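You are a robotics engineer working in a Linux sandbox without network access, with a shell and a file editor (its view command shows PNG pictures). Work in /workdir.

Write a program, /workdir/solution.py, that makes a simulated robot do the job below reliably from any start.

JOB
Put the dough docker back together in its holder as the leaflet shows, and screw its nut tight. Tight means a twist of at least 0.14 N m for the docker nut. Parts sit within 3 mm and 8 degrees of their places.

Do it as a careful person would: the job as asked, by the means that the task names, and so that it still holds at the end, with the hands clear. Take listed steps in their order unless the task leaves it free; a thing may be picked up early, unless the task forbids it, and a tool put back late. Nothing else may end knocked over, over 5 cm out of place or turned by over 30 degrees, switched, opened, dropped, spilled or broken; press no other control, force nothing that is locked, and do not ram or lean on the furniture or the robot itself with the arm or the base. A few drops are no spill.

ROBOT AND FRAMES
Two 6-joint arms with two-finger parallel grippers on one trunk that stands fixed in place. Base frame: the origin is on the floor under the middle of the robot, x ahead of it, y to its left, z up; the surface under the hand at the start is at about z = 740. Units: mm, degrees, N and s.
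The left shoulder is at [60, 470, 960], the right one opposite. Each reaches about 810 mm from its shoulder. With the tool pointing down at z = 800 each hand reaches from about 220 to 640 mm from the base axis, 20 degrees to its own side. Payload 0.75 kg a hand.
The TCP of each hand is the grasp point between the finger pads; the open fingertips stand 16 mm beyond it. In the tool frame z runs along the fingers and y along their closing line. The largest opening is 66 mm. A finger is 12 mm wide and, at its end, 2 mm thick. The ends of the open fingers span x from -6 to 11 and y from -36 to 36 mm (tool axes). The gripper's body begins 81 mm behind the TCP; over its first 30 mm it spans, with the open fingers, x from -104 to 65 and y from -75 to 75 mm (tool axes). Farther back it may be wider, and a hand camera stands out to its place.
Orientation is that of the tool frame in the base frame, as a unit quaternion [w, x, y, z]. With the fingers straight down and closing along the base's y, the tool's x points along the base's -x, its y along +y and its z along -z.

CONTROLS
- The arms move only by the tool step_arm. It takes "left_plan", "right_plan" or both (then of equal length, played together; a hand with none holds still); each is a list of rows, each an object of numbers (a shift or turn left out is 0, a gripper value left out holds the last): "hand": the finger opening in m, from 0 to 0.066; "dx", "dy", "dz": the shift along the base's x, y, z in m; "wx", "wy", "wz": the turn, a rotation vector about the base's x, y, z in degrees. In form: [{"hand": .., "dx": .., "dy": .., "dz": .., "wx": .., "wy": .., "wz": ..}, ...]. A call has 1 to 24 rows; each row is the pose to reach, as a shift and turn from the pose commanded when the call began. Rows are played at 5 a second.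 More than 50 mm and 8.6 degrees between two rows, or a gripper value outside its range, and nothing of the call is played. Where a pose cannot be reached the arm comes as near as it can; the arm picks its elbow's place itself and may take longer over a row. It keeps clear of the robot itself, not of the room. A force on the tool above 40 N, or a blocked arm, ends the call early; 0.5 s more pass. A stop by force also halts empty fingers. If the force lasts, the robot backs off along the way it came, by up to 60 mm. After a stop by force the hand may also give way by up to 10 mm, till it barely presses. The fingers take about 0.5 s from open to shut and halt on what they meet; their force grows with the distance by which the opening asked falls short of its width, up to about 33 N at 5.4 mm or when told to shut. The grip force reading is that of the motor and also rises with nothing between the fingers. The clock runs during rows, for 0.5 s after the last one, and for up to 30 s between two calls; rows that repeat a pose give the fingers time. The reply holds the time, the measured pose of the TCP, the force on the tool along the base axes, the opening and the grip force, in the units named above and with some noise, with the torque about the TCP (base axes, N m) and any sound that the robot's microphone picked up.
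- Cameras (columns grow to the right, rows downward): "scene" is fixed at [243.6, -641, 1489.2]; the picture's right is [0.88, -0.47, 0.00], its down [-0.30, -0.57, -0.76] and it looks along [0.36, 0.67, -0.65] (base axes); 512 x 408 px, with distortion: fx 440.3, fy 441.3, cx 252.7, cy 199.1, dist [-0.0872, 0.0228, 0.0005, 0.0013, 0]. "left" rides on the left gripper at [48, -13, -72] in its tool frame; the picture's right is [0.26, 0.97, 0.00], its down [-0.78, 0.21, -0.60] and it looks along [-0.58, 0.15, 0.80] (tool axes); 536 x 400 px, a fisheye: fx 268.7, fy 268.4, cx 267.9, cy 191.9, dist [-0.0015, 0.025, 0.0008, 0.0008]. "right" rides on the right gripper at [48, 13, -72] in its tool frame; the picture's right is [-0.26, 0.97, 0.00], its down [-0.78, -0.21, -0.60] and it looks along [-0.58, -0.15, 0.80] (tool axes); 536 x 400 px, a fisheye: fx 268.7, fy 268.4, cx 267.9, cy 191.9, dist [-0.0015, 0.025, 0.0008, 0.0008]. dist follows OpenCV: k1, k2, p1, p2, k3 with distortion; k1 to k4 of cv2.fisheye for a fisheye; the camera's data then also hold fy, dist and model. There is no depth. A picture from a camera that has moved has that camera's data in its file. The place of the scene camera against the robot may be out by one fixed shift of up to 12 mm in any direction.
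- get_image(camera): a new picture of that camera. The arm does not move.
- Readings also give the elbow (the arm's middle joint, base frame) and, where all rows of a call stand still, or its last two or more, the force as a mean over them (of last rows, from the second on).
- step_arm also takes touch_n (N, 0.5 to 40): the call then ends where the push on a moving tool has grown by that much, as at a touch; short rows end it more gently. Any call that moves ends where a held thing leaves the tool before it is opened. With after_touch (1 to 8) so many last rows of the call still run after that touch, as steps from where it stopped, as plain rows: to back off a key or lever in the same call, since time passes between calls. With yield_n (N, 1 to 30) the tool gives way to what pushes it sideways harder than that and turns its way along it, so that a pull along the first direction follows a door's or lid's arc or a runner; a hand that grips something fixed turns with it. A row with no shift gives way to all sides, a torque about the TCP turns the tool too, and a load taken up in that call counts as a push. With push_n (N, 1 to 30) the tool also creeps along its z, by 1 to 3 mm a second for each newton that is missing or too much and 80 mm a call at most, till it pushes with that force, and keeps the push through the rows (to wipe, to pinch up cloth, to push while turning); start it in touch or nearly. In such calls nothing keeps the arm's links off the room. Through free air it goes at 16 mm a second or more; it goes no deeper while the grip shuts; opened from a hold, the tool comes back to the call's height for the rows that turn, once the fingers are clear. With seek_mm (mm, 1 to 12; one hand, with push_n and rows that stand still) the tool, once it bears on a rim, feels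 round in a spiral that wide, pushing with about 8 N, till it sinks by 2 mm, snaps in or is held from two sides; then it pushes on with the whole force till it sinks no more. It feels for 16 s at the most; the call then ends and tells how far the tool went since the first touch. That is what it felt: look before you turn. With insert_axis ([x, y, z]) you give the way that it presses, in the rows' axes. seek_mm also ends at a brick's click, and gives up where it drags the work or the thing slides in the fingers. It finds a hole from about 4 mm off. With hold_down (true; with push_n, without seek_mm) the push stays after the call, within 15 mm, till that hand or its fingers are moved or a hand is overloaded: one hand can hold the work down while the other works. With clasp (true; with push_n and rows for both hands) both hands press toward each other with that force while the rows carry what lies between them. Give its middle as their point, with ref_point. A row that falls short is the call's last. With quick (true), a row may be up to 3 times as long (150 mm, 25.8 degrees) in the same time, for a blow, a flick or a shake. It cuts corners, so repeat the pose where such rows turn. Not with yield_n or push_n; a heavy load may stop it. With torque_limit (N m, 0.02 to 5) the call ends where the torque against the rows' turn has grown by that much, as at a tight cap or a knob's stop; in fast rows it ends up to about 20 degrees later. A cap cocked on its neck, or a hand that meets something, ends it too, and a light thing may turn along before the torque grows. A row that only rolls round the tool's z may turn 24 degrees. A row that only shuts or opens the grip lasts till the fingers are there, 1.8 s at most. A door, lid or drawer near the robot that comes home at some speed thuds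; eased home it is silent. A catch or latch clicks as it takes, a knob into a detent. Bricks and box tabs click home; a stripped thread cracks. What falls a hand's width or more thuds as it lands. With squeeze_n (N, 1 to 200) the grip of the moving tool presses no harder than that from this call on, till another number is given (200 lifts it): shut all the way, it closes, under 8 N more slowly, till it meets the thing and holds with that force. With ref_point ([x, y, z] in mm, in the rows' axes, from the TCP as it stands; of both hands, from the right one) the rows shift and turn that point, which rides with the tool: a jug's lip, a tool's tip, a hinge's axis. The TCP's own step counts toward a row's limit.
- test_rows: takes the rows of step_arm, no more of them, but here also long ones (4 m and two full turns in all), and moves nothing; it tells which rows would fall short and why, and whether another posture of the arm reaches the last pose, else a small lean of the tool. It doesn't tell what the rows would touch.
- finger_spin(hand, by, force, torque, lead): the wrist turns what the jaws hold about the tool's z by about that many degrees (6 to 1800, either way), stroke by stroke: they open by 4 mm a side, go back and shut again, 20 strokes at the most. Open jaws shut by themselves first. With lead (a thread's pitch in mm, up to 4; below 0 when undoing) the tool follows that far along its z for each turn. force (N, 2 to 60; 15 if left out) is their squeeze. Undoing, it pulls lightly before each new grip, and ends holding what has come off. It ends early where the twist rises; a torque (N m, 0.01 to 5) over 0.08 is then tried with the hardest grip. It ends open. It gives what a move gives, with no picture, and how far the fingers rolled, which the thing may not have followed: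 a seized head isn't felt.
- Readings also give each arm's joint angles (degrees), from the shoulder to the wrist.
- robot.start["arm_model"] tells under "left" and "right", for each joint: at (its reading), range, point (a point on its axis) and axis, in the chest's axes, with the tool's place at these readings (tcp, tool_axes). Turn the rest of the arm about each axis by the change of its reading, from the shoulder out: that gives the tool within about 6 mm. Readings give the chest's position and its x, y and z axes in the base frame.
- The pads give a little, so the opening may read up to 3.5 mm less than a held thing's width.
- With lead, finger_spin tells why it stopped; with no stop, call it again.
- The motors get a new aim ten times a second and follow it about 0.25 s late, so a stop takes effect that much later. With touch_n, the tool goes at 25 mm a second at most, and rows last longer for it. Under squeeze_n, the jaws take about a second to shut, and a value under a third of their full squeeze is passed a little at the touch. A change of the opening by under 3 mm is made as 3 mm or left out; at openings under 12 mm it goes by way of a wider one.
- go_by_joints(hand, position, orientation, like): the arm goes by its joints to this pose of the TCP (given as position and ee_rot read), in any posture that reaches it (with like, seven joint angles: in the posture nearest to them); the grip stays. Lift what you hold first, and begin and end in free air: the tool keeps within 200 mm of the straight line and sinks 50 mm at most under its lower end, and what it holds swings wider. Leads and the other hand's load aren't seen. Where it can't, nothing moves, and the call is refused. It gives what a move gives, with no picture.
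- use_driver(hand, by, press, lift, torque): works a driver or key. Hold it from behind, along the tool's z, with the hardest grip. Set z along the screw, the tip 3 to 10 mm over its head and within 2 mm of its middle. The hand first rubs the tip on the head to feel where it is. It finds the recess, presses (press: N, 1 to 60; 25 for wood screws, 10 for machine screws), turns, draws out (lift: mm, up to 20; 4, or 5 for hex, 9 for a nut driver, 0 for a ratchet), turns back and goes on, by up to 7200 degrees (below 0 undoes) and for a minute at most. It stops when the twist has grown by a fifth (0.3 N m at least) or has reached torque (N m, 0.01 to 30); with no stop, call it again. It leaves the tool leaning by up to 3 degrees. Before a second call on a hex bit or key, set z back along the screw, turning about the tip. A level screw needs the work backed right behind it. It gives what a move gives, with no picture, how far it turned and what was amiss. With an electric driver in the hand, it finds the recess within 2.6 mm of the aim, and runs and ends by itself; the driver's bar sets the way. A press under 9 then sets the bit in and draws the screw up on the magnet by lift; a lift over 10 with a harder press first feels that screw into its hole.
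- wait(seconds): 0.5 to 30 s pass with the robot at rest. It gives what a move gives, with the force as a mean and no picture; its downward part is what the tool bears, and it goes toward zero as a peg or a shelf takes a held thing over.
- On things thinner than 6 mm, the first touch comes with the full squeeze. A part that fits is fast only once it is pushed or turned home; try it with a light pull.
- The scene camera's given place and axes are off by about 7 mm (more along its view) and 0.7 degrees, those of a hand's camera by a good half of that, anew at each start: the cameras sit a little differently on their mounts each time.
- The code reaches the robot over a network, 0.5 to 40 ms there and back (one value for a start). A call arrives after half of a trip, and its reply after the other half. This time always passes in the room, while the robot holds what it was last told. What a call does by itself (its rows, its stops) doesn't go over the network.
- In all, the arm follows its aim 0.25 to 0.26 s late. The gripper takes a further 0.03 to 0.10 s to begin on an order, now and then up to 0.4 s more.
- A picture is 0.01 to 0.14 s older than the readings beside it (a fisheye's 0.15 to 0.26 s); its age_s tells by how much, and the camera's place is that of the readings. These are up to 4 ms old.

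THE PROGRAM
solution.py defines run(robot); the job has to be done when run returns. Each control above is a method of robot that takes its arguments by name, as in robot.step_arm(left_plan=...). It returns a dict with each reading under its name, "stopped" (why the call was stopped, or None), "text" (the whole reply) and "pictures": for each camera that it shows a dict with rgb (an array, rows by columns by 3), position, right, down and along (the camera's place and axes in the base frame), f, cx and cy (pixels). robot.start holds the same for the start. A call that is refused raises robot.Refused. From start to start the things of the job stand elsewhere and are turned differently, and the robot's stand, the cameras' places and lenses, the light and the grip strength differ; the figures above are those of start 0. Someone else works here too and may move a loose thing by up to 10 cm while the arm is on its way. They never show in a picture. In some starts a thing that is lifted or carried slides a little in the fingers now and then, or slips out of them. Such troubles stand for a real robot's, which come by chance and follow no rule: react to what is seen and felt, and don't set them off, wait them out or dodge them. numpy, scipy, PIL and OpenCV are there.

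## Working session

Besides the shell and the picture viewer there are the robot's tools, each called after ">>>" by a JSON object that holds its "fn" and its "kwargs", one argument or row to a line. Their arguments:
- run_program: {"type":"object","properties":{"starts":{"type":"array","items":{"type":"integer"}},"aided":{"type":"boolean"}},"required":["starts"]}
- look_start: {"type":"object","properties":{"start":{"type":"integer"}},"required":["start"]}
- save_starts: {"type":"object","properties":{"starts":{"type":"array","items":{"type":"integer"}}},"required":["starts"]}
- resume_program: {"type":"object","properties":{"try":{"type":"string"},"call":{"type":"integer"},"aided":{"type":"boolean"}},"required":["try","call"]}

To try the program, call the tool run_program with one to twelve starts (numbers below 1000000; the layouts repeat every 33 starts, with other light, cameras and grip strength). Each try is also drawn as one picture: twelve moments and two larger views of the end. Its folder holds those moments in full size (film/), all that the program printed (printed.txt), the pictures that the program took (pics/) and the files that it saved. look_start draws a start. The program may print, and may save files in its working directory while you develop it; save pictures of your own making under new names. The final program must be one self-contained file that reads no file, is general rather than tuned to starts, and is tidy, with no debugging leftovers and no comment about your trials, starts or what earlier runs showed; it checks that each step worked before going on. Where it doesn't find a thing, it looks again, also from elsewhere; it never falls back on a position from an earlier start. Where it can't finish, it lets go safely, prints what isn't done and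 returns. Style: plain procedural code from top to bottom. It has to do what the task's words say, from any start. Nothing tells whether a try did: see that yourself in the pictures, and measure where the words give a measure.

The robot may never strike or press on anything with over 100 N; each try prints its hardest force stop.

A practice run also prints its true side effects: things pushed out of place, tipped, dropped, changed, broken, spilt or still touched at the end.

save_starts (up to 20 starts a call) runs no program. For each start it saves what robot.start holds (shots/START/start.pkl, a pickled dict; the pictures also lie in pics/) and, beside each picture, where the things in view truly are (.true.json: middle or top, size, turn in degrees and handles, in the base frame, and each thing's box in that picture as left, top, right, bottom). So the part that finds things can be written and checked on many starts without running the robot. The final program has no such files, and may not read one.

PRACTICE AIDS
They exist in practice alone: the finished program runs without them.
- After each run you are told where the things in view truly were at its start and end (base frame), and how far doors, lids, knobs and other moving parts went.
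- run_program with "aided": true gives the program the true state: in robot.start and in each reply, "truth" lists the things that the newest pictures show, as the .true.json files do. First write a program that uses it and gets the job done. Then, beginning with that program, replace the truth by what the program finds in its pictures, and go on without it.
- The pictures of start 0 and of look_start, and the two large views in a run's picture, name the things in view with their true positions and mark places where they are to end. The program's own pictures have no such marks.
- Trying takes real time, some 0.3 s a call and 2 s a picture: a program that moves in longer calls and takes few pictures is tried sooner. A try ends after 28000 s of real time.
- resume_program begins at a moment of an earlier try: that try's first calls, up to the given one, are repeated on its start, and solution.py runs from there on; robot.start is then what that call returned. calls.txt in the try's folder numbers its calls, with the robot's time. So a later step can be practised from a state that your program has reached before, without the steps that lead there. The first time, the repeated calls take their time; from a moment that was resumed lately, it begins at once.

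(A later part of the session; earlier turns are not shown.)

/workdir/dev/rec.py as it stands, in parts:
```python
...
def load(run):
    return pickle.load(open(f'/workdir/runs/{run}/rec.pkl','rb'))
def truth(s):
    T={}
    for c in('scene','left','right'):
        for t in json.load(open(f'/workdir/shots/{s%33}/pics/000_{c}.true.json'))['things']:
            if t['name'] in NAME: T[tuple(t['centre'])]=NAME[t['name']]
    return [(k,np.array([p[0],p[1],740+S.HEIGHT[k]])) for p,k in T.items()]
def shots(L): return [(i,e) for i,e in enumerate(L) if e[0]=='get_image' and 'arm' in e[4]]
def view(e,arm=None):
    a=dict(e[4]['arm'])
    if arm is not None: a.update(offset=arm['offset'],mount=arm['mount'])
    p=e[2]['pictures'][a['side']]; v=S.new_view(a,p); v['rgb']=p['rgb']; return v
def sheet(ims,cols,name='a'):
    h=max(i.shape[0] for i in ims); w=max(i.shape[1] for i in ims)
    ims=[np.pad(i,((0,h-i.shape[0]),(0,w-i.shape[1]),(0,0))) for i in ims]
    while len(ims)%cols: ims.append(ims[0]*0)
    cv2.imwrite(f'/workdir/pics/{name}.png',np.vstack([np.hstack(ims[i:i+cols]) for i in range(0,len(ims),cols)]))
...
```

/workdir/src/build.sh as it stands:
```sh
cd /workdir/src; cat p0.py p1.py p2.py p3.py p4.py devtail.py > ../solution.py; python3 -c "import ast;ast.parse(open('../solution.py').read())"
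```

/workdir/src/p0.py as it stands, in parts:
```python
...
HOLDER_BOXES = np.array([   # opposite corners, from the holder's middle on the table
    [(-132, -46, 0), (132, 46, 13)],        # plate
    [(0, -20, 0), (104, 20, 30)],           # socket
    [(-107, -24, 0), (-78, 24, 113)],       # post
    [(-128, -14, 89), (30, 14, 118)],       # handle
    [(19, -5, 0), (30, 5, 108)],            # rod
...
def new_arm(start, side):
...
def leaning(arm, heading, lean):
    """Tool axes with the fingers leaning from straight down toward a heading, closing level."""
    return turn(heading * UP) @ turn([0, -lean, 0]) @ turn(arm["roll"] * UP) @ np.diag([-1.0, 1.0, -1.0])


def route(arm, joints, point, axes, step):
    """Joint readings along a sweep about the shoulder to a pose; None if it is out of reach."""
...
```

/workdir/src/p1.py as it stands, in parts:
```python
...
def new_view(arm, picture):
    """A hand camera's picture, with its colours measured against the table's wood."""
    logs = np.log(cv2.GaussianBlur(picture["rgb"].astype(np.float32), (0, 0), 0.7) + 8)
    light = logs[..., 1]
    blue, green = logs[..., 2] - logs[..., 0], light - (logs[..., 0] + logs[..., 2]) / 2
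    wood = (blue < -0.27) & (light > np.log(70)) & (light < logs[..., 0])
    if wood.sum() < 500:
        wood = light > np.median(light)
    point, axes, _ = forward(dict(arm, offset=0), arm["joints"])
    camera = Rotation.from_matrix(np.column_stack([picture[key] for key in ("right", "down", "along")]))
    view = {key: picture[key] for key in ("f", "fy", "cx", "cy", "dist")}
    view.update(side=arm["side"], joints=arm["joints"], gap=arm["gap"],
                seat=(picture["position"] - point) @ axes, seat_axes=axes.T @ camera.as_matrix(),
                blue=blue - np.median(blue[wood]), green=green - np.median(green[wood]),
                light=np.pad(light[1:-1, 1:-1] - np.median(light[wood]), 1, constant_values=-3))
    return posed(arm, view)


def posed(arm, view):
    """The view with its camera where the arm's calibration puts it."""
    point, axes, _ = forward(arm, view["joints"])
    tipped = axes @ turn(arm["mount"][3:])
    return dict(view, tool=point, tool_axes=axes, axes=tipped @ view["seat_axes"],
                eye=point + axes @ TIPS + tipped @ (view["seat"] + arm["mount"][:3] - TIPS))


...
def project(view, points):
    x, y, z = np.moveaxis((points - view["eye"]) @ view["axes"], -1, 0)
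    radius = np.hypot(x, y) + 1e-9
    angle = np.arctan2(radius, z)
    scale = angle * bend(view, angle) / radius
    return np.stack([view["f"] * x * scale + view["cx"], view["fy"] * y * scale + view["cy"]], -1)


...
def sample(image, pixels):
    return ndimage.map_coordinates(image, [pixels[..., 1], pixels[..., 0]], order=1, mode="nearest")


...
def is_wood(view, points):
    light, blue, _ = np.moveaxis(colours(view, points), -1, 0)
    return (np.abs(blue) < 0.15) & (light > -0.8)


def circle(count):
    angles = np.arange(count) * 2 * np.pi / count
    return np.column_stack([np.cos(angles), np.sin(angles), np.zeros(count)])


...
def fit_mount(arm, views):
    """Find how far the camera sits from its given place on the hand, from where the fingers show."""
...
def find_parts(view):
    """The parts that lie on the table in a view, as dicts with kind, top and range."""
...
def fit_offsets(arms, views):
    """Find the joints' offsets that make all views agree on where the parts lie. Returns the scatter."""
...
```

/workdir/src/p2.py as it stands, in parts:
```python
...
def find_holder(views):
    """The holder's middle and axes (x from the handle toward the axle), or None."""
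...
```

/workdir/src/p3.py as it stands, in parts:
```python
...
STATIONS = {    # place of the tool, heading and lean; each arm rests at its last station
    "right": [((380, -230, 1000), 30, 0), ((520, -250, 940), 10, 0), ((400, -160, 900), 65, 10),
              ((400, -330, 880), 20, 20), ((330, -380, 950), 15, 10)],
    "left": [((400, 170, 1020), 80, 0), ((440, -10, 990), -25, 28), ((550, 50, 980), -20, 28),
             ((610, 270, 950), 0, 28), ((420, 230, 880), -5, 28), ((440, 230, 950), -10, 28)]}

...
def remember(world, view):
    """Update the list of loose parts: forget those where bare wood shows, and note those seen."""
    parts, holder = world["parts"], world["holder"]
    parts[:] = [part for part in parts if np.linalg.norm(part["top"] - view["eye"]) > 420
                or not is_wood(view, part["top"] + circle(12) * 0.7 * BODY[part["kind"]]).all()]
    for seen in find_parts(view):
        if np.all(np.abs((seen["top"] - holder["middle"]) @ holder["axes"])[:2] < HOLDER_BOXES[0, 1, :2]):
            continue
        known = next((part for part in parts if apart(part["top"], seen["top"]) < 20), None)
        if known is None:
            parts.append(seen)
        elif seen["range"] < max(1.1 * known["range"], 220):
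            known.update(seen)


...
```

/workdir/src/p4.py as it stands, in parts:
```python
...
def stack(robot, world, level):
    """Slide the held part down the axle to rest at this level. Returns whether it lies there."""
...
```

```bash
cd /workdir; python3 - <<'E'
import re
s=open('src/p3.py').read()
s=s.replace('[:2] < HOLDER_BOXES[0, 1, :2]):','[:2] < HOLDER_BOXES[0, 1, :2] + 9):')
open('src/p3.py','w').write(s)
E
sh src/build.sh; cat dev/rec.py dev/show.py dev/calls.py dev/embed.py
```

```text
import sys,pickle,json,importlib,numpy as np,cv2
sys.path.insert(0,'/workdir'); np.set_printoptions(precision=1,suppress=True,linewidth=220)
import solution as S
NAME={'pin wheel':'wheel','docker spacer':'spacer','end collar':'collar','docker nut':'nut'}
def load(run):
    return pickle.load(open(f'/workdir/runs/{run}/rec.pkl','rb'))
def truth(s):
    T={}
    for c in('scene','left','right'):
        for t in json.load(open(f'/workdir/shots/{s%33}/pics/000_{c}.true.json'))['things']:
            if t['name'] in NAME: T[tuple(t['centre'])]=NAME[t['name']]
    return [(k,np.array([p[0],p[1],740+S.HEIGHT[k]])) for p,k in T.items()]
def shots(L): return [(i,e) for i,e in enumerate(L) if e[0]=='get_image' and 'arm' in e[4]]
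def view(e,arm=None):
    a=dict(e[4]['arm'])
    if arm is not None: a.update(offset=arm['offset'],mount=arm['mount'])
    p=e[2]['pictures'][a['side']]; v=S.new_view(a,p); v['rgb']=p['rgb']; return v
def sheet(ims,cols,name='a'):
    h=max(i.shape[0] for i in ims); w=max(i.shape[1] for i in ims)
    ims=[np.pad(i,((0,h-i.shape[0]),(0,w-i.shape[1]),(0,0))) for i in ims]
    while len(ims)%cols: ims.append(ims[0]*0)
    cv2.imwrite(f'/workdir/pics/{name}.png',np.vstack([np.hstack(ims[i:i+cols]) for i in range(0,len(ims),cols)]))
def bgr(e,sc=1,text='',crop=None):
    im=list(e[2]['pictures'].values())[0]['rgb'][:,:,::-1].copy()
    if crop: im=im[crop[1]:crop[3],crop[0]:crop[2]]
    im=cv2.resize(im,None,fx=sc,fy=sc,interpolation=cv2.INTER_CUBIC if sc>1 else cv2.INTER_AREA)
    cv2.putText(im,text,(3,14),0,0.5,(0,255,255),1); return im
from rec import *
st,L,D=load(sys.argv[1]); sh=shots(L); sc=float(sys.argv[3]); crop=None if sys.argv[4]=='-' else tuple(map(int,sys.argv[4].split(',')))
sheet([bgr(sh[int(k)][1],sc,f'{k} c{sh[int(k)][0]} '+sh[int(k)][1][3].replace('look<','')[:30],crop) for k in sys.argv[5:]],int(sys.argv[2]))
from rec import *
st,L,D=load(sys.argv[1])
for i in range(int(sys.argv[2]),min(len(L),int(sys.argv[3]))):
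    n,kw,r,w,d=L[i]
    if n=='get_image': print(i,'PIC',[j for j,(k,e) in enumerate(shots(L)) if k==i],w); continue
    h='left' if 'left_plan' in kw or kw.get('hand')=='left' else 'right'
    ex=[l for l in r['text'].split('\n') if not l.startswith(('left','right','chest','time','stops so'))]
    print(i,w.replace('follow<',''),h[0],len(kw.get(h+'_plan',[])),r['time'],r[h+'_position'],'F',r.get(h+'_mean force',r[h+'_wrist_force']),'T',r[h+'_wrist_torque'],r[h+'_finger_gap'],r[h+'_gripper_force'],ex or '')
from rec import *
import base64
st,L,D=load(sys.argv[1])
print('import pickle, base64\nSAVED = pickle.loads(base64.b64decode(%r))\n'%base64.b64encode(pickle.dumps({k:D[k] for k in('arms','holder')})))
```

>>> {"fn": "run_program", "kwargs": {
  "starts": [2],
  "aided": true
}}

```text
start 2: the program ran to its end; ended at 114 s after 69 calls; force stops 0; side effects: none; picture: runs/013_start2/film.png
truly, at the start (base frame, mm): pin wheel middle [371.0, 203.0, 747.0], turned -121.0 degrees; docker spacer middle [479.0, 40.0, 746.0], turned -90.0 degrees; pin wheel middle [422.0, 340.0, 747.0], turned -98.0 degrees; docker spacer middle [395.0, -85.0, 746.0], turned -115.0 degrees; pin wheel middle [548.0, 234.0, 747.0], turned -84.0 degrees; docker spacer middle [487.0, -137.0, 746.0], turned -104.0 degrees; pin wheel middle [687.0, 231.0, 747.0], turned -67.0 degrees; docker spacer middle [633.0, -271.0, 746.0], turned -75.0 degrees; pin wheel middle [589.0, 332.0, 747.0], turned 3.0 degrees; end collar middle [686.0, -126.0, 744.0], turned -125.0 degrees; docker nut middle [457.0, -284.0, 749.0], turned -77.0 degrees; docker frame middle [570.0, -18.0, 836.0], turned -90.0 degrees
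truly, at the end (base frame, mm): pin wheel middle [371.0, 203.0, 747.0], turned -121.0 degrees; docker spacer middle [479.0, 40.0, 746.0], turned -90.0 degrees; pin wheel middle [422.0, 340.0, 747.0], turned -98.0 degrees; docker spacer middle [395.0, -85.0, 746.0], turned -115.0 degrees; pin wheel middle [548.0, 234.0, 747.0], turned -84.0 degrees; docker spacer middle [487.0, -137.0, 746.0], turned -104.0 degrees; pin wheel middle [687.0, 231.0, 747.0], turned -67.0 degrees; docker spacer middle [633.0, -271.0, 746.0], turned -75.0 degrees; pin wheel middle [589.0, 332.0, 747.0], turned 3.0 degrees; end collar middle [686.0, -126.0, 744.0], turned -125.0 degrees; docker nut middle [457.0, -284.0, 749.0], turned -77.0 degrees; docker frame middle [570.0, -18.0, 836.0], turned -90.0 degrees
Not done: all of it: the holder and its axle were not found
```

```bash
cd /workdir/dev; python3 calls.py 013_start2 0 80 | cut -c1-220; python3 -c "
from rec import *
st,L,D=load('013_start2'); w=D['world']; print(w['holder'], [(p['kind'],p['top']) for p in w['parts']]); print([(a['offset'],a['mount']) for a in D['arms'].values()])"
```

```text
0 travel<survey<get_bearings<assemble r 17 4.0 [379.6, -230.8, 1002.2] F [-0.3, 0.3, -0.9] T [0.06, -0.07, -0.02] 66.0 0.1 
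1 PIC [0] look<look<survey<get_bearings<assemble
2 travel<survey<get_bearings<assemble r 10 6.5 [516.9, -250.5, 933.4] F [4.0, 1.5, -0.3] T [-0.08, 0.11, -0.01] 66.0 0.0 
3 PIC [1] look<look<survey<get_bearings<assemble
4 travel<survey<get_bearings<assemble r 13 9.7 [399.3, -160.3, 900.7] F [2.8, 2.4, -0.9] T [-0.04, 0.07, 0.02] 66.0 0.0 
5 PIC [2] look<look<survey<get_bearings<assemble
6 travel<survey<get_bearings<assemble r 11 12.4 [400.8, -331.8, 886.6] F [-0.2, 0.4, 0.2] T [-0.04, 0.13, -0.03] 66.0 0.1 
7 PIC [3] look<look<survey<get_bearings<assemble
8 travel<survey<get_bearings<assemble r 7 14.4 [330.1, -379.3, 954.8] F [1.2, 0.6, -0.5] T [0.04, 0.0, 0.01] 66.0 0.0 
9 PIC [4] look<look<survey<get_bearings<assemble
10 travel<survey<get_bearings<assemble l 21 19.2 [399.5, 171.4, 1015.6] F [-3.2, 2.8, -0.9] T [-0.03, -0.08, 0.0] 66.0 0.1 
11 PIC [5] look<look<survey<get_bearings<assemble
12 travel<survey<get_bearings<assemble l 22 24.1 [439.5, -9.2, 980.0] F [-1.7, 3.0, -1.7] T [-0.08, -0.07, 0.01] 66.0 0.1 
13 PIC [6] look<look<survey<get_bearings<assemble
14 travel<survey<get_bearings<assemble l 8 26.3 [550.9, 51.4, 978.9] F [2.0, -2.5, 0.7] T [0.08, 0.04, -0.01] 66.0 0.0 
15 PIC [7] look<look<survey<get_bearings<assemble
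16 travel<survey<get_bearings<assemble l 13 29.5 [605.9, 270.7, 947.5] F [-2.9, 0.6, -0.2] T [-0.07, -0.09, -0.03] 66.0 0.1 
17 PIC [8] look<look<survey<get_bearings<assemble
18 travel<survey<get_bearings<assemble l 12 32.4 [419.3, 229.2, 887.5] F [0.0, -0.2, 0.1] T [-0.03, -0.03, -0.06] 66.0 0.0 
19 PIC [9] look<look<survey<get_bearings<assemble
20 travel<survey<get_bearings<assemble l 5 34.0 [440.9, 228.9, 950.9] F [0.3, -0.2, -0.1] T [0.0, 0.04, 0.03] 66.0 0.1 
21 PIC [10] look<look<survey<get_bearings<assemble
22 travel<survey<get_bearings<assemble r 8 38.2 [338.8, -277.1, 1008.6] F [-1.0, 0.3, -1.7] T [0.09, -0.04, 0.02] 66.0 0.0 
23 PIC [11] look<look<survey<get_bearings<assemble
24 travel<survey<get_bearings<assemble r 10 40.7 [477.1, -296.1, 945.4] F [-0.4, 0.6, -0.5] T [-0.05, 0.04, 0.02] 66.0 0.0 
25 PIC [12] look<look<survey<get_bearings<assemble
26 travel<survey<get_bearings<assemble r 13 43.9 [362.4, -207.6, 914.4] F [-0.1, -0.8, 0.2] T [0.02, -0.08, -0.02] 66.0 0.1 
27 PIC [13] look<look<survey<get_bearings<assemble
28 travel<survey<get_bearings<assemble r 11 46.7 [359.9, -374.2, 894.3] F [0.2, 0.9, 0.2] T [-0.03, 0.04, 0.02] 66.0 0.1 
29 PIC [14] look<look<survey<get_bearings<assemble
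30 travel<survey<get_bearings<assemble r 7 48.6 [289.4, -426.8, 962.3] F [-2.2, 0.4, -0.8] T [0.02, -0.11, 0.04] 66.0 0.0 
31 PIC [15] look<look<survey<get_bearings<assemble
32 travel<survey<get_bearings<assemble l 24 54.0 [363.9, 120.9, 1027.0] F [-3.1, 3.4, -2.0] T [-0.01, -0.1, -0.01] 66.0 0.0 
33 travel<survey<get_bearings<assemble l 1 54.7 [363.7, 121.0, 1027.5] F [0.0, 0.8, -0.9] T [-0.02, -0.03, -0.01] 66.0 0.0 
34 PIC [16] look<look<survey<get_bearings<assemble
35 travel<survey<get_bearings<assemble l 22 59.7 [398.9, -61.5, 1000.9] F [-1.7, 2.6, -0.9] T [-0.07, -0.01, -0.01] 66.0 0.0 
36 PIC [17] look<look<survey<get_bearings<assemble
37 travel<survey<get_bearings<assemble l 8 61.9 [512.0, -0.9, 991.9] F [-3.5, 4.1, -2.4] T [-0.08, -0.01, -0.03] 66.0 0.0 
38 PIC [18] look<look<survey<get_bearings<assemble
39 travel<survey<get_bearings<assemble l 13 65.0 [569.9, 218.3, 965.3] F [0.7, 0.0, -0.4] T [-0.02, -0.07, -0.04] 66.0 0.0 
40 PIC [19] look<look<survey<get_bearings<assemble
41 travel<survey<get_bearings<assemble l 12 68.0 [378.5, 176.5, 901.0] F [0.9, -1.8, 1.3] T [0.06, 0.04, 0.03] 66.0 0.0 
42 PIC [20] look<look<survey<get_bearings<assemble
43 travel<survey<get_bearings<assemble l 6 69.7 [398.3, 180.8, 965.7] F [-1.6, 1.2, -1.3] T [-0.04, -0.04, -0.04] 66.0 0.0 
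44 PIC [21] look<look<survey<get_bearings<assemble
45 travel<survey<get_bearings<assemble r 14 76.7 [347.4, -177.2, 1005.7] F [0.4, 0.1, -0.4] T [-0.06, 0.07, 0.01] 66.0 0.1 
46 PIC [22] look<look<survey<get_bearings<assemble
47 travel<survey<get_bearings<assemble r 9 79.0 [490.5, -197.6, 951.5] F [-4.6, -2.3, -1.5] T [0.07, -0.04, 0.01] 66.0 0.1 
48 PIC [23] look<look<survey<get_bearings<assemble
49 travel<survey<get_bearings<assemble r 13 82.2 [370.7, -106.2, 910.3] F [-0.7, 0.7, -0.1] T [0.01, -0.08, 0.03] 66.0 0.0 
50 PIC [24] look<look<survey<get_bearings<assemble
51 travel<survey<get_bearings<assemble r 11 85.0 [370.8, -274.9, 897.7] F [-0.1, 0.6, -0.2] T [0.01, -0.05, 0.01] 66.0 0.0 
52 PIC [25] look<look<survey<get_bearings<assemble
53 travel<survey<get_bearings<assemble r 7 86.9 [300.3, -326.3, 964.0] F [-2.1, -0.6, -0.6] T [0.08, -0.05, 0.04] 66.0 0.1 
54 PIC [26] look<look<survey<get_bearings<assemble
55 travel<survey<get_bearings<assemble l 19 91.3 [374.4, 220.6, 1034.7] F [0.0, -0.2, -0.3] T [0.0, 0.03, -0.02] 66.0 0.1 
56 PIC [27] look<look<survey<get_bearings<assemble
57 travel<survey<get_bearings<assemble l 22 96.3 [409.0, 37.6, 999.5] F [0.5, -0.5, -1.0] T [0.01, 0.01, 0.02] 66.0 0.2 
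58 PIC [28] look<look<survey<get_bearings<assemble
59 travel<survey<get_bearings<assemble l 8 98.6 [519.1, 98.8, 988.5] F [0.1, 0.6, -0.9] T [0.01, 0.03, 0.07] 66.0 0.1 
60 PIC [29] look<look<survey<get_bearings<assemble
61 travel<survey<get_bearings<assemble l 13 101.8 [582.7, 315.3, 968.7] F [3.0, -1.3, 0.9] T [0.07, 0.08, -0.01] 66.0 0.1 
62 PIC [30] look<look<survey<get_bearings<assemble
63 travel<survey<get_bearings<assemble l 12 104.8 [391.2, 278.7, 901.1] F [-0.1, -0.4, -0.1] T [-0.03, -0.03, -0.01] 66.0 0.0 
64 PIC [31] look<look<survey<get_bearings<assemble
65 travel<survey<get_bearings<assemble l 5 106.3 [408.6, 277.9, 966.0] F [0.5, -1.2, -0.1] T [0.03, 0.07, 0.04] 66.0 0.0 
66 PIC [32] look<look<survey<get_bearings<assemble
67 travel<park l 5 112.2 [440.3, 224.3, 947.6] F [-1.2, 1.2, -0.9] T [-0.03, -0.07, -0.03] 66.0 0.0 
68 travel<park r 7 114.1 [327.0, -382.0, 948.1] F [-1.1, 0.2, -1.6] T [-0.01, -0.1, -0.01] 66.0 0.1 
None []
[(array([-1.1,  0.2, -0.2,  2.2,  1.7, -1.6]), array([-0.2,  2.8,  1.4, -0.5, -0.4,  0. ])), (array([-0.2,  0.4, -0.3,  1.1, -0. ,  0.5]), array([ 0.7, -0.1, -5.5,  0.4,  0.1, -0.1]))]
```

```bash
cd /workdir/dev; cat > an20.py <<'E'
from rec import *
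st,L,D=load(sys.argv[1]); sh=shots(L)[:11]
arms={s:S.new_arm(st,s) for s in('left','right')}
V=[view(e,arms[e[4]['arm']['side']]) for i,e in sh]
for s,a in arms.items(): S.fit_mount(a,[v for v in V if v['side']==s])
sc=S.fit_offsets(arms,[S.posed(arms[v['side']],v) for v in V]); print('scatter',sc,[(a['offset'],a['mount']) for a in arms.values()])
V=[S.posed(arms[v['side']],v) for v in V]
print(S.find_holder(V))
x, y = np.mgrid[250:850:2.0, -500:500:2.0]
plate = np.stack([x, y, np.full_like(x, 750)], -1)
ims=[]
green, wood = np.zeros(x.shape, int), np.zeros(x.shape, int)
for v in V:
    g=S.sample(v["green"], S.project(v, plate)) > 0.17; w=S.is_wood(v, plate); green+=g; wood+=w
    ims.append(np.dstack([w*0,g*255,w*160]).astype(np.uint8))
ims.append(np.dstack([(wood==0)*255,(green>0)*255,wood*0]).astype(np.uint8))
sheet(ims,4)
E
python3 an20.py 013_start2
```

```text
scatter 0.9034354070696855 [(array([-1. ,  0.3, -0.2,  2.2,  1.6, -1.5]), array([-0.2,  2.8,  1.4, -0.4, -0.5,  0. ])), (array([-0.2,  0.3, -0.1,  0.9,  0.1,  0.7]), array([ 0.6, -0.1, -5.5,  0.1,  0.1,  0. ]))]
{'middle': array([567.,   1., 740.]), 'axes': array([[ 0., -1.,  0.],
       [ 1.,  0.,  0.],
       [ 0.,  0.,  1.]]), 'axle': array([567.,  80., 740.])}
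```

View /workdir/pics/a.png

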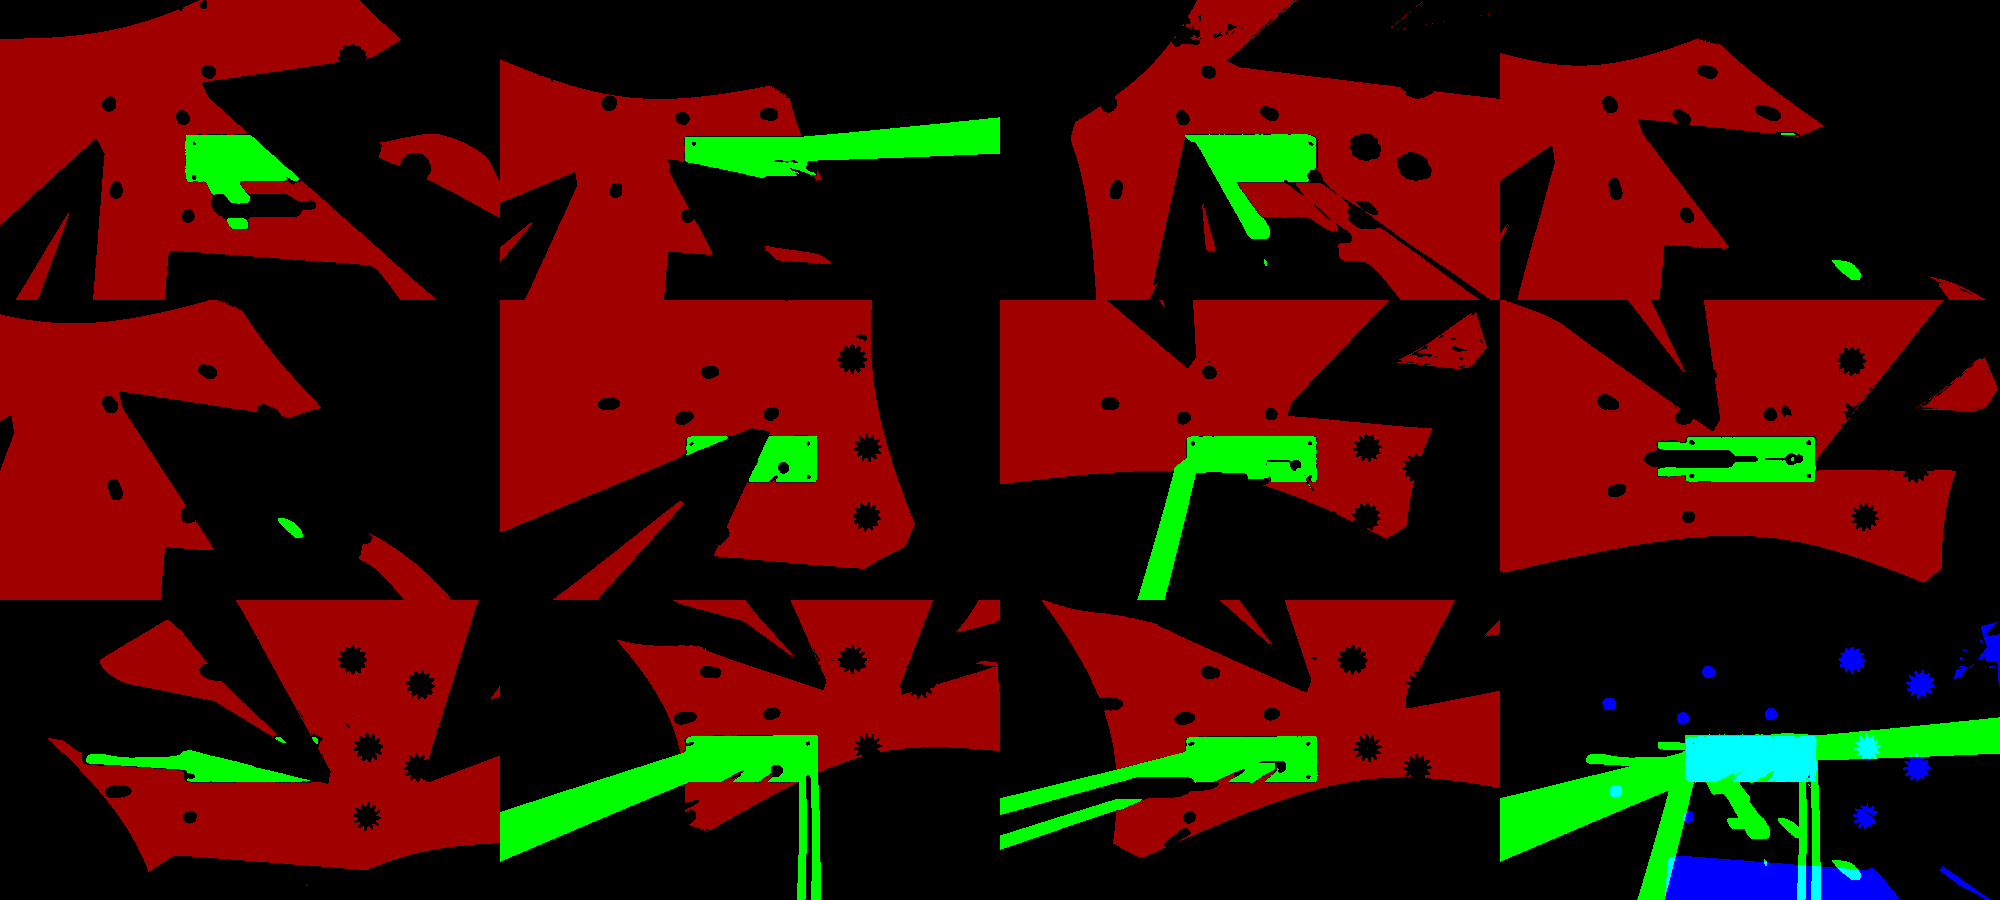

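```bash
cd /workdir; python3 - <<'E'
s=open('src/p1.py').read()
s=s.replace('''green=green - np.median(green[wood]),
''','''green=np.pad(green[1:-1, 1:-1] - np.median(green[wood]), 1),
''')
open('src/p1.py','w').write(s)
E
sh src/build.sh; cd dev; cat > an20.py <<'E'
from rec import *
st,L,D=load(sys.argv[1]); sh=shots(L)[:11]
arms={s:S.new_arm(st,s) for s in('left','right')}
V=[view(e,arms[e[4]['arm']['side']]) for i,e in sh]
for s,a in arms.items(): S.fit_mount(a,[v for v in V if v['side']==s])
sc=S.fit_offsets(arms,[S.posed(arms[v['side']],v) for v in V]); print('scatter',sc,[(a['offset'],a['mount']) for a in arms.values()])
V=[S.posed(arms[v['side']],v) for v in V]
W={'arms':arms,'holder':S.find_holder(V),'parts':[]}
for n,v in enumerate(V):
    S.remember(W,v); print(n,' '.join('%s(%d,%d)'%(p['kind'][0],*p['top'][:2]) for p in W['parts']), '| seen', ' '.join('%s(%d,%d)'%(p['kind'][0],*p['top'][:2]) for p in S.find_parts(v)))
E
python3 an20.py 013_start2
```

```text
scatter 0.9034354070696855 [(array([-1. ,  0.3, -0.2,  2.2,  1.6, -1.5]), array([-0.2,  2.8,  1.4, -0.4, -0.5,  0. ])), (array([-0.2,  0.3, -0.1,  0.9,  0.1,  0.7]), array([ 0.6, -0.1, -5.5,  0.1,  0.1,  0. ]))]
0 s(392,-82) n(456,-282) s(485,-134) s(631,-268) c(681,-124) | seen s(392,-82) n(456,-282) s(485,-134) s(631,-268) c(681,-124)
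1 s(392,-82) n(456,-281) s(486,-135) s(631,-268) c(681,-124) s(478,40) | seen n(456,-281) s(486,-135) s(478,40) s(631,-268)
2 s(393,-82) n(456,-281) s(485,-134) s(631,-268) c(681,-124) s(477,41) | seen s(393,-82) s(485,-134) s(631,-268) s(477,41) c(604,131)
3 s(393,-82) n(455,-281) s(485,-134) s(631,-268) c(681,-124) s(477,41) | seen s(393,-82) n(455,-281) s(630,-269)
4 s(393,-82) n(455,-281) s(485,-134) s(631,-268) c(681,-124) s(477,41) | seen s(393,-82) n(456,-282) s(631,-269)
5 s(393,-82) n(455,-281) s(485,-134) s(631,-268) c(681,-124) s(477,41) w(367,203) w(545,234) w(685,232) | seen w(367,203) w(545,234) w(685,232) s(477,40) s(393,-83) s(485,-135) n(456,-280)
6 s(393,-82) n(455,-281) s(485,-134) s(631,-268) c(681,-124) s(477,41) w(367,203) w(545,235) w(685,232) | seen s(485,-134) n(456,-278) w(545,235) s(477,41) s(393,-83)
7 s(393,-82) n(455,-281) s(485,-134) s(631,-268) c(682,-124) s(477,40) w(367,203) w(545,235) w(684,230) | seen c(682,-124) w(684,230) s(630,-269) n(455,-280) s(477,40) w(369,203)
8 s(393,-82) n(455,-281) s(485,-134) s(631,-268) c(682,-124) s(477,40) w(367,203) w(544,234) w(683,232) w(417,340) | seen w(683,232) c(683,-122) w(544,234) w(417,340) w(366,203)
9 s(393,-82) n(455,-281) s(485,-134) s(631,-268) c(682,-124) s(476,40) w(367,203) w(544,234) w(683,232) w(417,340) | seen s(476,40) s(485,-134) w(367,203) s(393,-83)
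10 s(393,-82) n(455,-281) s(485,-134) s(631,-268) c(682,-124) s(476,40) w(367,203) w(546,235) w(683,232) w(417,340) | seen c(684,-123) w(546,235) s(477,40) s(486,-135) w(367,204) s(393,-83)
```

```bash
cd /workdir/dev; cat > an21.py <<'E'
from rec import *
st,L,D=load('013_start2'); sh=shots(L)
arms=D['arms']
V={s:[view(e,arms[s]) for i,e in sh if e[4]['arm']['side']==s] for s in arms}
free={}
for s in arms:
    m=np.mean([v['light']<-0.9 for v in V[s]],0)>0.85
    free[s]=(~cv2.dilate(m.astype(np.uint8),np.ones((9,9))).astype(bool)).astype(float)
pickle.dump((free,{s:V[s][0] for s in V},arms),open('free.pkl','wb'))
P=[p for s in range(16) for p in truth(s)]
for k in S.WIDTH:
    a=np.array([p for kk,p in P if kk==k]); print(k,len(a),a.min(0),a.max(0))
E
python3 an21.py; cat > cover.py <<'E'
from rec import *
free,V0,arms=pickle.load(open('free.pkl','rb'))
x,y=np.mgrid[200:850:5.0,-550:550:5.0]; G=np.stack([x,y,np.full_like(x,750)],-1)
def cover(side,point,heading,lean,r=30):
    a=arms[side]; j=S.route(a,V0[side]['joints'],np.array(point,float),S.leaning(a,heading,lean),20)
    if j is None: print('unreach',side,point); return np.zeros(x.shape,bool)
    v=S.posed(a,dict(V0[side],joints=j[-1])); ok=np.ones(x.shape,bool)
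    for c in np.vstack([S.circle(10)*r,[0,0,0]]): ok&=S.sample(free[side],S.project(v,G+c))>0.9
    d=G-v['eye']; n=np.linalg.norm(d,axis=-1)
    return ok&(-d[...,2]/n>0.47)&(d@v['axes'][:,2]>0)
def draw(ST,shift=(0,0,0)):
    ims=[]
    for r in(30,15):
        c=sum(cover(s,np.add(p,shift),h,l,r).astype(int) for s in ST for p,h,l in ST[s])
        im=np.array([(0,0,160),(0,130,200),(60,160,60),(120,200,120),(200,240,200)],np.uint8)[np.minimum(c,4)]
        im=cv2.resize(im,None,fx=4,fy=4,interpolation=0)
        for s in range(16):
            for k,p in truth(s):
                if (k=='wheel')==(r==30): cv2.circle(im,(int((p[1]+550)*.8),int((p[0]-200)*.8)),3,(0,0,0),-1)
        ims.append(im[::-1,::-1])
    sheet(ims,2)
if __name__=='__main__': draw(S.STATIONS)
E
python3 cover.py
```

```text
wheel 80 [346.  86. 754.] [728. 405. 754.]
spacer 64 [ 353. -271.  752.] [673.  43. 752.]
collar 16 [ 544. -230.  749.] [ 714. -117.  749.]
nut 16 [ 376. -341.  758.] [ 624. -180.  758.]
```

View /workdir/pics/a.png

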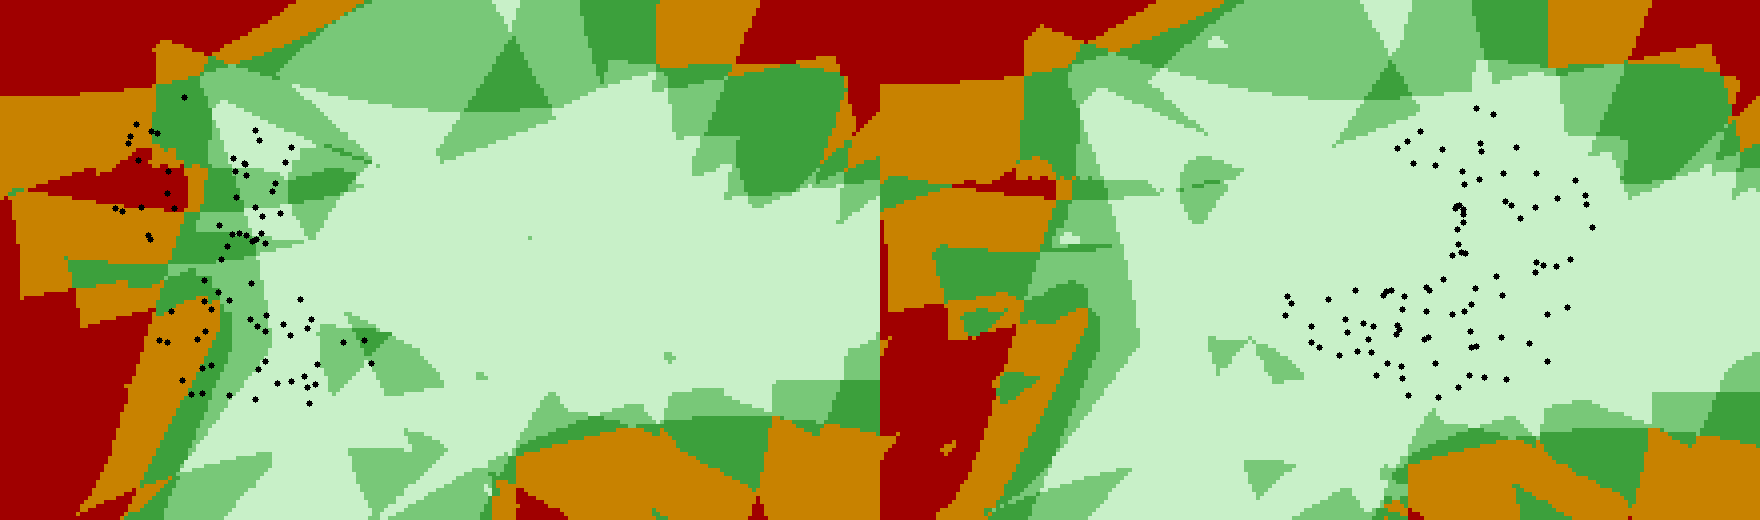

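```bash
cd /workdir/dev; cat > cover2.py <<'E'
from cover import *
import itertools
ST={k:list(v) for k,v in S.STATIONS.items()}
base=sum(cover(s,p,h,l).astype(int) for s in ST for p,h,l in ST[s])
reg=(x>270)&(x<790)&(y>50)&(y<490)&(np.hypot(x-60,y-470)<740)
import io,contextlib
C={}
for p in itertools.product((400,500,600),(300,380,440),(980,)):
  for h in(-30,0,30):
    for l in(15,28,40):
      with contextlib.redirect_stdout(io.StringIO()): C[(p,h,l)]=cover('left',p,h,l)
for n in range(2):
    sc=lambda c:(np.array([0,1,1.6,1.8,1.85])[np.minimum(c,4)])[reg].mean()
    r=sorted(C,key=lambda k:-sc(base+C[k]))[:3]; print([(k,round(sc(base+C[k]),3)) for k in r]); base=base+C[r[0]]; ST['left'].append(r[0])
draw(ST)
E
python3 cover2.py
```

```text
[(((500, 440, 980), 0, 40), np.float64(1.606)), (((400, 440, 980), 30, 40), np.float64(1.603)), (((600, 380, 980), 0, 28), np.float64(1.587))]
[(((400, 440, 980), 30, 40), np.float64(1.752)), (((600, 380, 980), 0, 28), np.float64(1.746)), (((600, 380, 980), 0, 40), np.float64(1.744))]
```

View /workdir/pics/a.png

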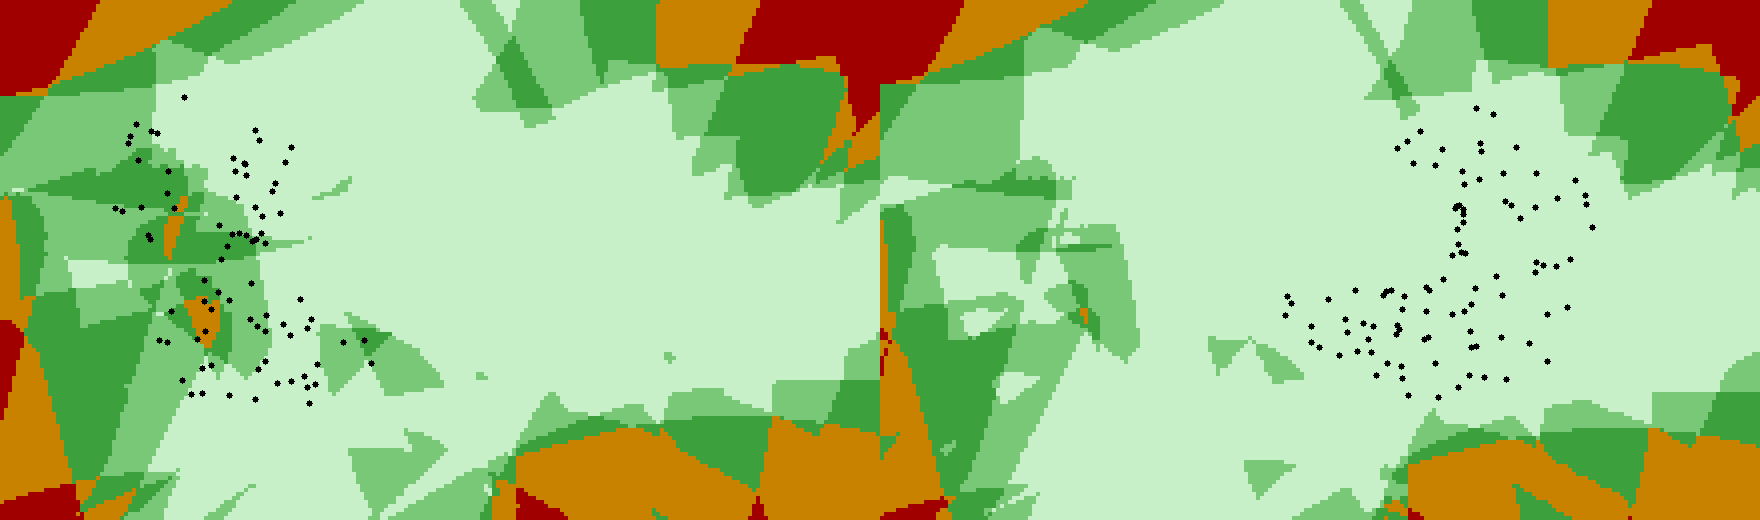

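```bash
cd /workdir; python3 - <<'E'
s=open('src/p3.py').read()
s=s.replace('''((610, 270, 950), 0, 28), ((420, 230, 880), -5, 28), ((440, 230, 950), -10, 28)]}''','''((610, 270, 950), 0, 28), ((500, 440, 980), 0, 40), ((400, 440, 980), 30, 40),
             ((420, 230, 880), -5, 28), ((440, 230, 950), -10, 28)]}''')
open('src/p3.py','w').write(s)
E
sh src/build.sh
```

```text
(no output)
```

>>> {"fn": "run_program", "kwargs": {
  "starts": [2],
  "aided": true
}}

```text
start 2: the program ran to its end; ended at 635 s after 418 calls; force stops 0; side effects: none; picture: runs/014_start2/film.png
truly, at the start (base frame, mm): pin wheel middle [371.0, 203.0, 747.0], turned -121.0 degrees; docker spacer middle [479.0, 40.0, 746.0], turned -90.0 degrees; pin wheel middle [422.0, 340.0, 747.0], turned -98.0 degrees; docker spacer middle [395.0, -85.0, 746.0], turned -115.0 degrees; pin wheel middle [548.0, 234.0, 747.0], turned -84.0 degrees; docker spacer middle [487.0, -137.0, 746.0], turned -104.0 degrees; pin wheel middle [687.0, 231.0, 747.0], turned -67.0 degrees; docker spacer middle [633.0, -271.0, 746.0], turned -75.0 degrees; pin wheel middle [589.0, 332.0, 747.0], turned 3.0 degrees; end collar middle [686.0, -126.0, 744.0], turned -125.0 degrees; docker nut middle [457.0, -284.0, 749.0], turned -77.0 degrees; docker frame middle [570.0, -18.0, 836.0], turned -90.0 degrees
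truly, at the end (base frame, mm): pin wheel middle [373.0, 200.0, 747.0], turned -121.0 degrees; docker spacer middle [570.0, 80.0, 800.0], turned -93.0 degrees; pin wheel middle [504.0, 50.0, 750.0], turned -146.0 degrees; docker spacer middle [570.0, 80.0, 788.0], turned -100.0 degrees; pin wheel middle [571.0, 80.0, 813.0], turned -90.0 degrees; docker spacer middle [570.0, 80.0, 852.0], turned -81.0 degrees; pin wheel middle [570.0, 80.0, 865.0], turned -81.0 degrees; docker spacer middle [571.0, 80.0, 826.0], turned -30.0 degrees; pin wheel middle [571.0, 80.0, 839.0], turned -30.0 degrees; end collar middle [686.0, -126.0, 744.0], turned -125.0 degrees; docker nut middle [457.0, -284.0, 749.0], turned -77.0 degrees; docker frame middle [570.0, -17.0, 836.0], turned -90.0 degrees
Not done: no spacer could be picked up; not fitted: spacer, wheel, collar, nut
```

```bash
cd /workdir/dev; python3 calls.py 014_start2 26 75 | cut -c1-250 | sed 's/<assemble//; s/look<look</</'
```

```text
26 travel<find_axle l 12 44.4 [546.0, 50.9, 962.6] F [6.0, -4.6, 1.3] T [0.06, 0.08, 0.03] 66.0 0.1 
27 PIC [13] <find_axle
28 move<find_axle l 6 46.2 [564.2, 76.7, 963.4] F [3.9, -2.7, 0.2] T [0.02, 0.06, -0.01] 66.0 0.1 
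29 move<find_axle l 8 48.3 [560.2, 78.7, 903.7] F [-0.5, 1.5, -0.5] T [-0.1, -0.03, 0.02] 66.0 0.1 
30 PIC [14] <find_axle
31 move<find_axle l 8 50.5 [561.6, 74.5, 973.1] F [3.7, -2.7, 0.9] T [0.04, 0.07, 0.02] 66.0 0.0 
32 travel<pick<fetch l 15 54.1 [361.1, 197.8, 830.0] F [1.2, -1.6, 1.0] T [0.09, 0.0, 0.07] 66.0 0.0 
33 PIC [15] <pick<fetch
34 move<pick<fetch l 8 56.3 [351.9, 196.8, 782.8] F [0.2, -1.2, -1.1] T [0.09, -0.05, 0.04] 66.0 0.0 
35 PIC [16] <pick<fetch
36 settle<lower<pick<fetch l 4 57.6 [353.3, 197.2, 783.5] F [1.1, -1.4, -2.2] T [0.05, -0.01, 0.01] 66.0 0.2 
37 settle<lower<pick<fetch l 4 59.0 [354.1, 196.1, 784.9] F [0.2, -2.1, -1.0] T [0.08, -0.04, 0.07] 66.0 0.1 
38 settle<lower<pick<fetch l 4 60.3 [354.0, 195.8, 785.7] F [0.9, -0.6, -1.7] T [-0.04, 0.02, -0.03] 66.0 0.0 
39 settle<lower<pick<fetch l 4 61.6 [355.1, 195.2, 787.4] F [1.4, -1.0, -2.1] T [0.04, 0.01, -0.01] 66.0 0.0 
40 move<lower<pick<fetch l 9 64.1 [355.2, 195.2, 763.0] F [1.7, -1.2, -0.1] T [0.08, -0.03, 0.04] 66.0 0.0 
41 move<lower<pick<fetch l 5 65.8 [354.0, 195.3, 757.8] F [-0.2, -0.8, 0.1] T [0.05, 0.0, 0.06] 66.0 0.1 
42 set_gap<pick<fetch l 3 68.3 [357.2, 192.3, 763.3] F [-0.18, 0.59, 2.65] T [0.06, -0.05, -0.03] 29.2 19.5 
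43 set_gap<let_go<pick<fetch l 3 69.6 [357.0, 192.3, 763.2] F [-0.65, 0.96, 1.09] T [0.04, 0.01, -0.03] 66.0 0.1 
44 move<pick<fetch l 6 71.5 [358.9, 195.1, 804.5] F [0.5, -1.1, -0.6] T [-0.01, -0.04, 0.02] 66.0 0.0 
45 move<fetch l 3 72.6 [357.9, 196.6, 821.4] F [0.2, 0.3, 0.4] T [0.01, 0.0, 0.02] 66.0 0.0 
46 PIC [17] <fetch
47 travel<pick<fetch l 11 75.4 [537.8, 226.0, 812.6] F [-2.4, 1.7, -0.6] T [-0.02, -0.03, -0.03] 66.0 0.1 
48 PIC [18] <pick<fetch
49 move<pick<fetch l 5 77.0 [537.9, 224.9, 804.7] F [2.3, -2.0, 0.2] T [0.07, 0.07, 0.0] 66.0 0.1 
50 move<pick<fetch l 5 78.5 [538.4, 227.0, 781.6] F [1.4, -1.4, -0.2] T [0.04, 0.03, 0.05] 66.0 0.1 
51 PIC [19] <pick<fetch
52 move<lower<pick<fetch l 7 80.9 [536.0, 227.9, 760.2] F [0.1, 0.4, -1.9] T [-0.04, -0.02, -0.04] 66.0 0.1 
53 set_gap<pick<fetch l 3 82.6 [537.5, 226.8, 763.4] F [-0.47, 0.24, 1.57] T [-0.08, -0.06, -0.05] 37.4 19.1 
54 set_gap<let_go<pick<fetch l 3 84.0 [538.8, 227.8, 763.9] F [0.42, 0.03, -0.52] T [-0.07, -0.03, 0.01] 66.0 0.1 
55 move<pick<fetch l 6 85.7 [536.3, 227.8, 801.8] F [0.9, 0.1, -1.2] T [-0.04, 0.07, -0.01] 66.0 0.0 
56 move<fetch l 3 86.8 [535.0, 228.4, 821.3] F [-1.0, 0.1, -1.1] T [-0.06, -0.04, 0.0] 66.0 0.1 
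57 PIC [20] <fetch
58 travel<pick<fetch l 10 89.6 [415.2, 327.8, 824.8] F [0.7, -0.4, -0.6] T [0.03, -0.02, 0.02] 66.0 0.0 
59 PIC [21] <pick<fetch
60 move<pick<fetch l 7 91.6 [407.3, 326.6, 781.9] F [1.0, 0.1, -0.5] T [-0.05, 0.03, 0.02] 66.0 0.2 
61 PIC [22] <pick<fetch
62 settle<lower<pick<fetch l 4 93.0 [410.6, 327.0, 782.9] F [0.5, -1.3, -0.9] T [0.08, -0.01, 0.04] 66.0 0.0 
63 move<lower<pick<fetch l 8 95.3 [407.3, 327.7, 760.5] F [-0.7, -0.7, -0.8] T [0.05, -0.03, 0.01] 66.0 0.0 
64 move<lower<pick<fetch l 5 97.0 [408.0, 328.7, 755.7] F [-0.2, -0.7, -1.4] T [0.1, -0.04, 0.06] 66.0 0.1 
65 set_gap<pick<fetch l 3 98.5 [409.6, 328.3, 756.7] F [0.18, -0.32, -0.09] T [0.1, -0.06, 0.03] 54.1 19.7 
66 move<pick<fetch l 6 100.2 [415.9, 327.3, 804.2] F [-0.6, -0.1, -1.5] T [-0.09, 0.0, -0.06] 54.1 18.9 
67 PIC [23] <pick<fetch
68 travel<stack l 18 104.5 [563.6, 75.3, 955.9] F [-2.7, 3.5, -2.4] T [-0.07, -0.02, -0.02] 54.1 19.5 
69 move<line_up<stack l 4 105.9 [564.0, 75.4, 944.6] F [1.0, 0.3, -0.8] T [0.02, 0.0, -0.02] 54.1 18.4 
70 PIC [24] <line_up<stack
71 settle<line_up<stack l 4 107.3 [564.2, 76.2, 950.3] F [-0.4, 1.1, 1.1] T [0.02, 0.02, 0.01] 54.1 19.1 
72 settle<line_up<stack l 4 108.6 [563.2, 75.6, 950.0] F [-2.7, 2.2, -0.7] T [-0.05, -0.07, 0.01] 54.1 19.1 
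73 settle<line_up<stack l 4 109.9 [562.1, 75.0, 947.0] F [-1.4, 2.1, 0.1] T [-0.08, -0.1, 0.0] 54.1 19.2 
74 move<sink<stack l 11 112.0 [561.7, 74.7, 925.7] F [-2.3, 3.0, -0.7] T [-0.1, -0.02, -0.01] 13.3 0.0 ['heard: thud', 'stopped in row 5 (left hand): the held thing left the tool; the commanded pose is now the measured one']
```

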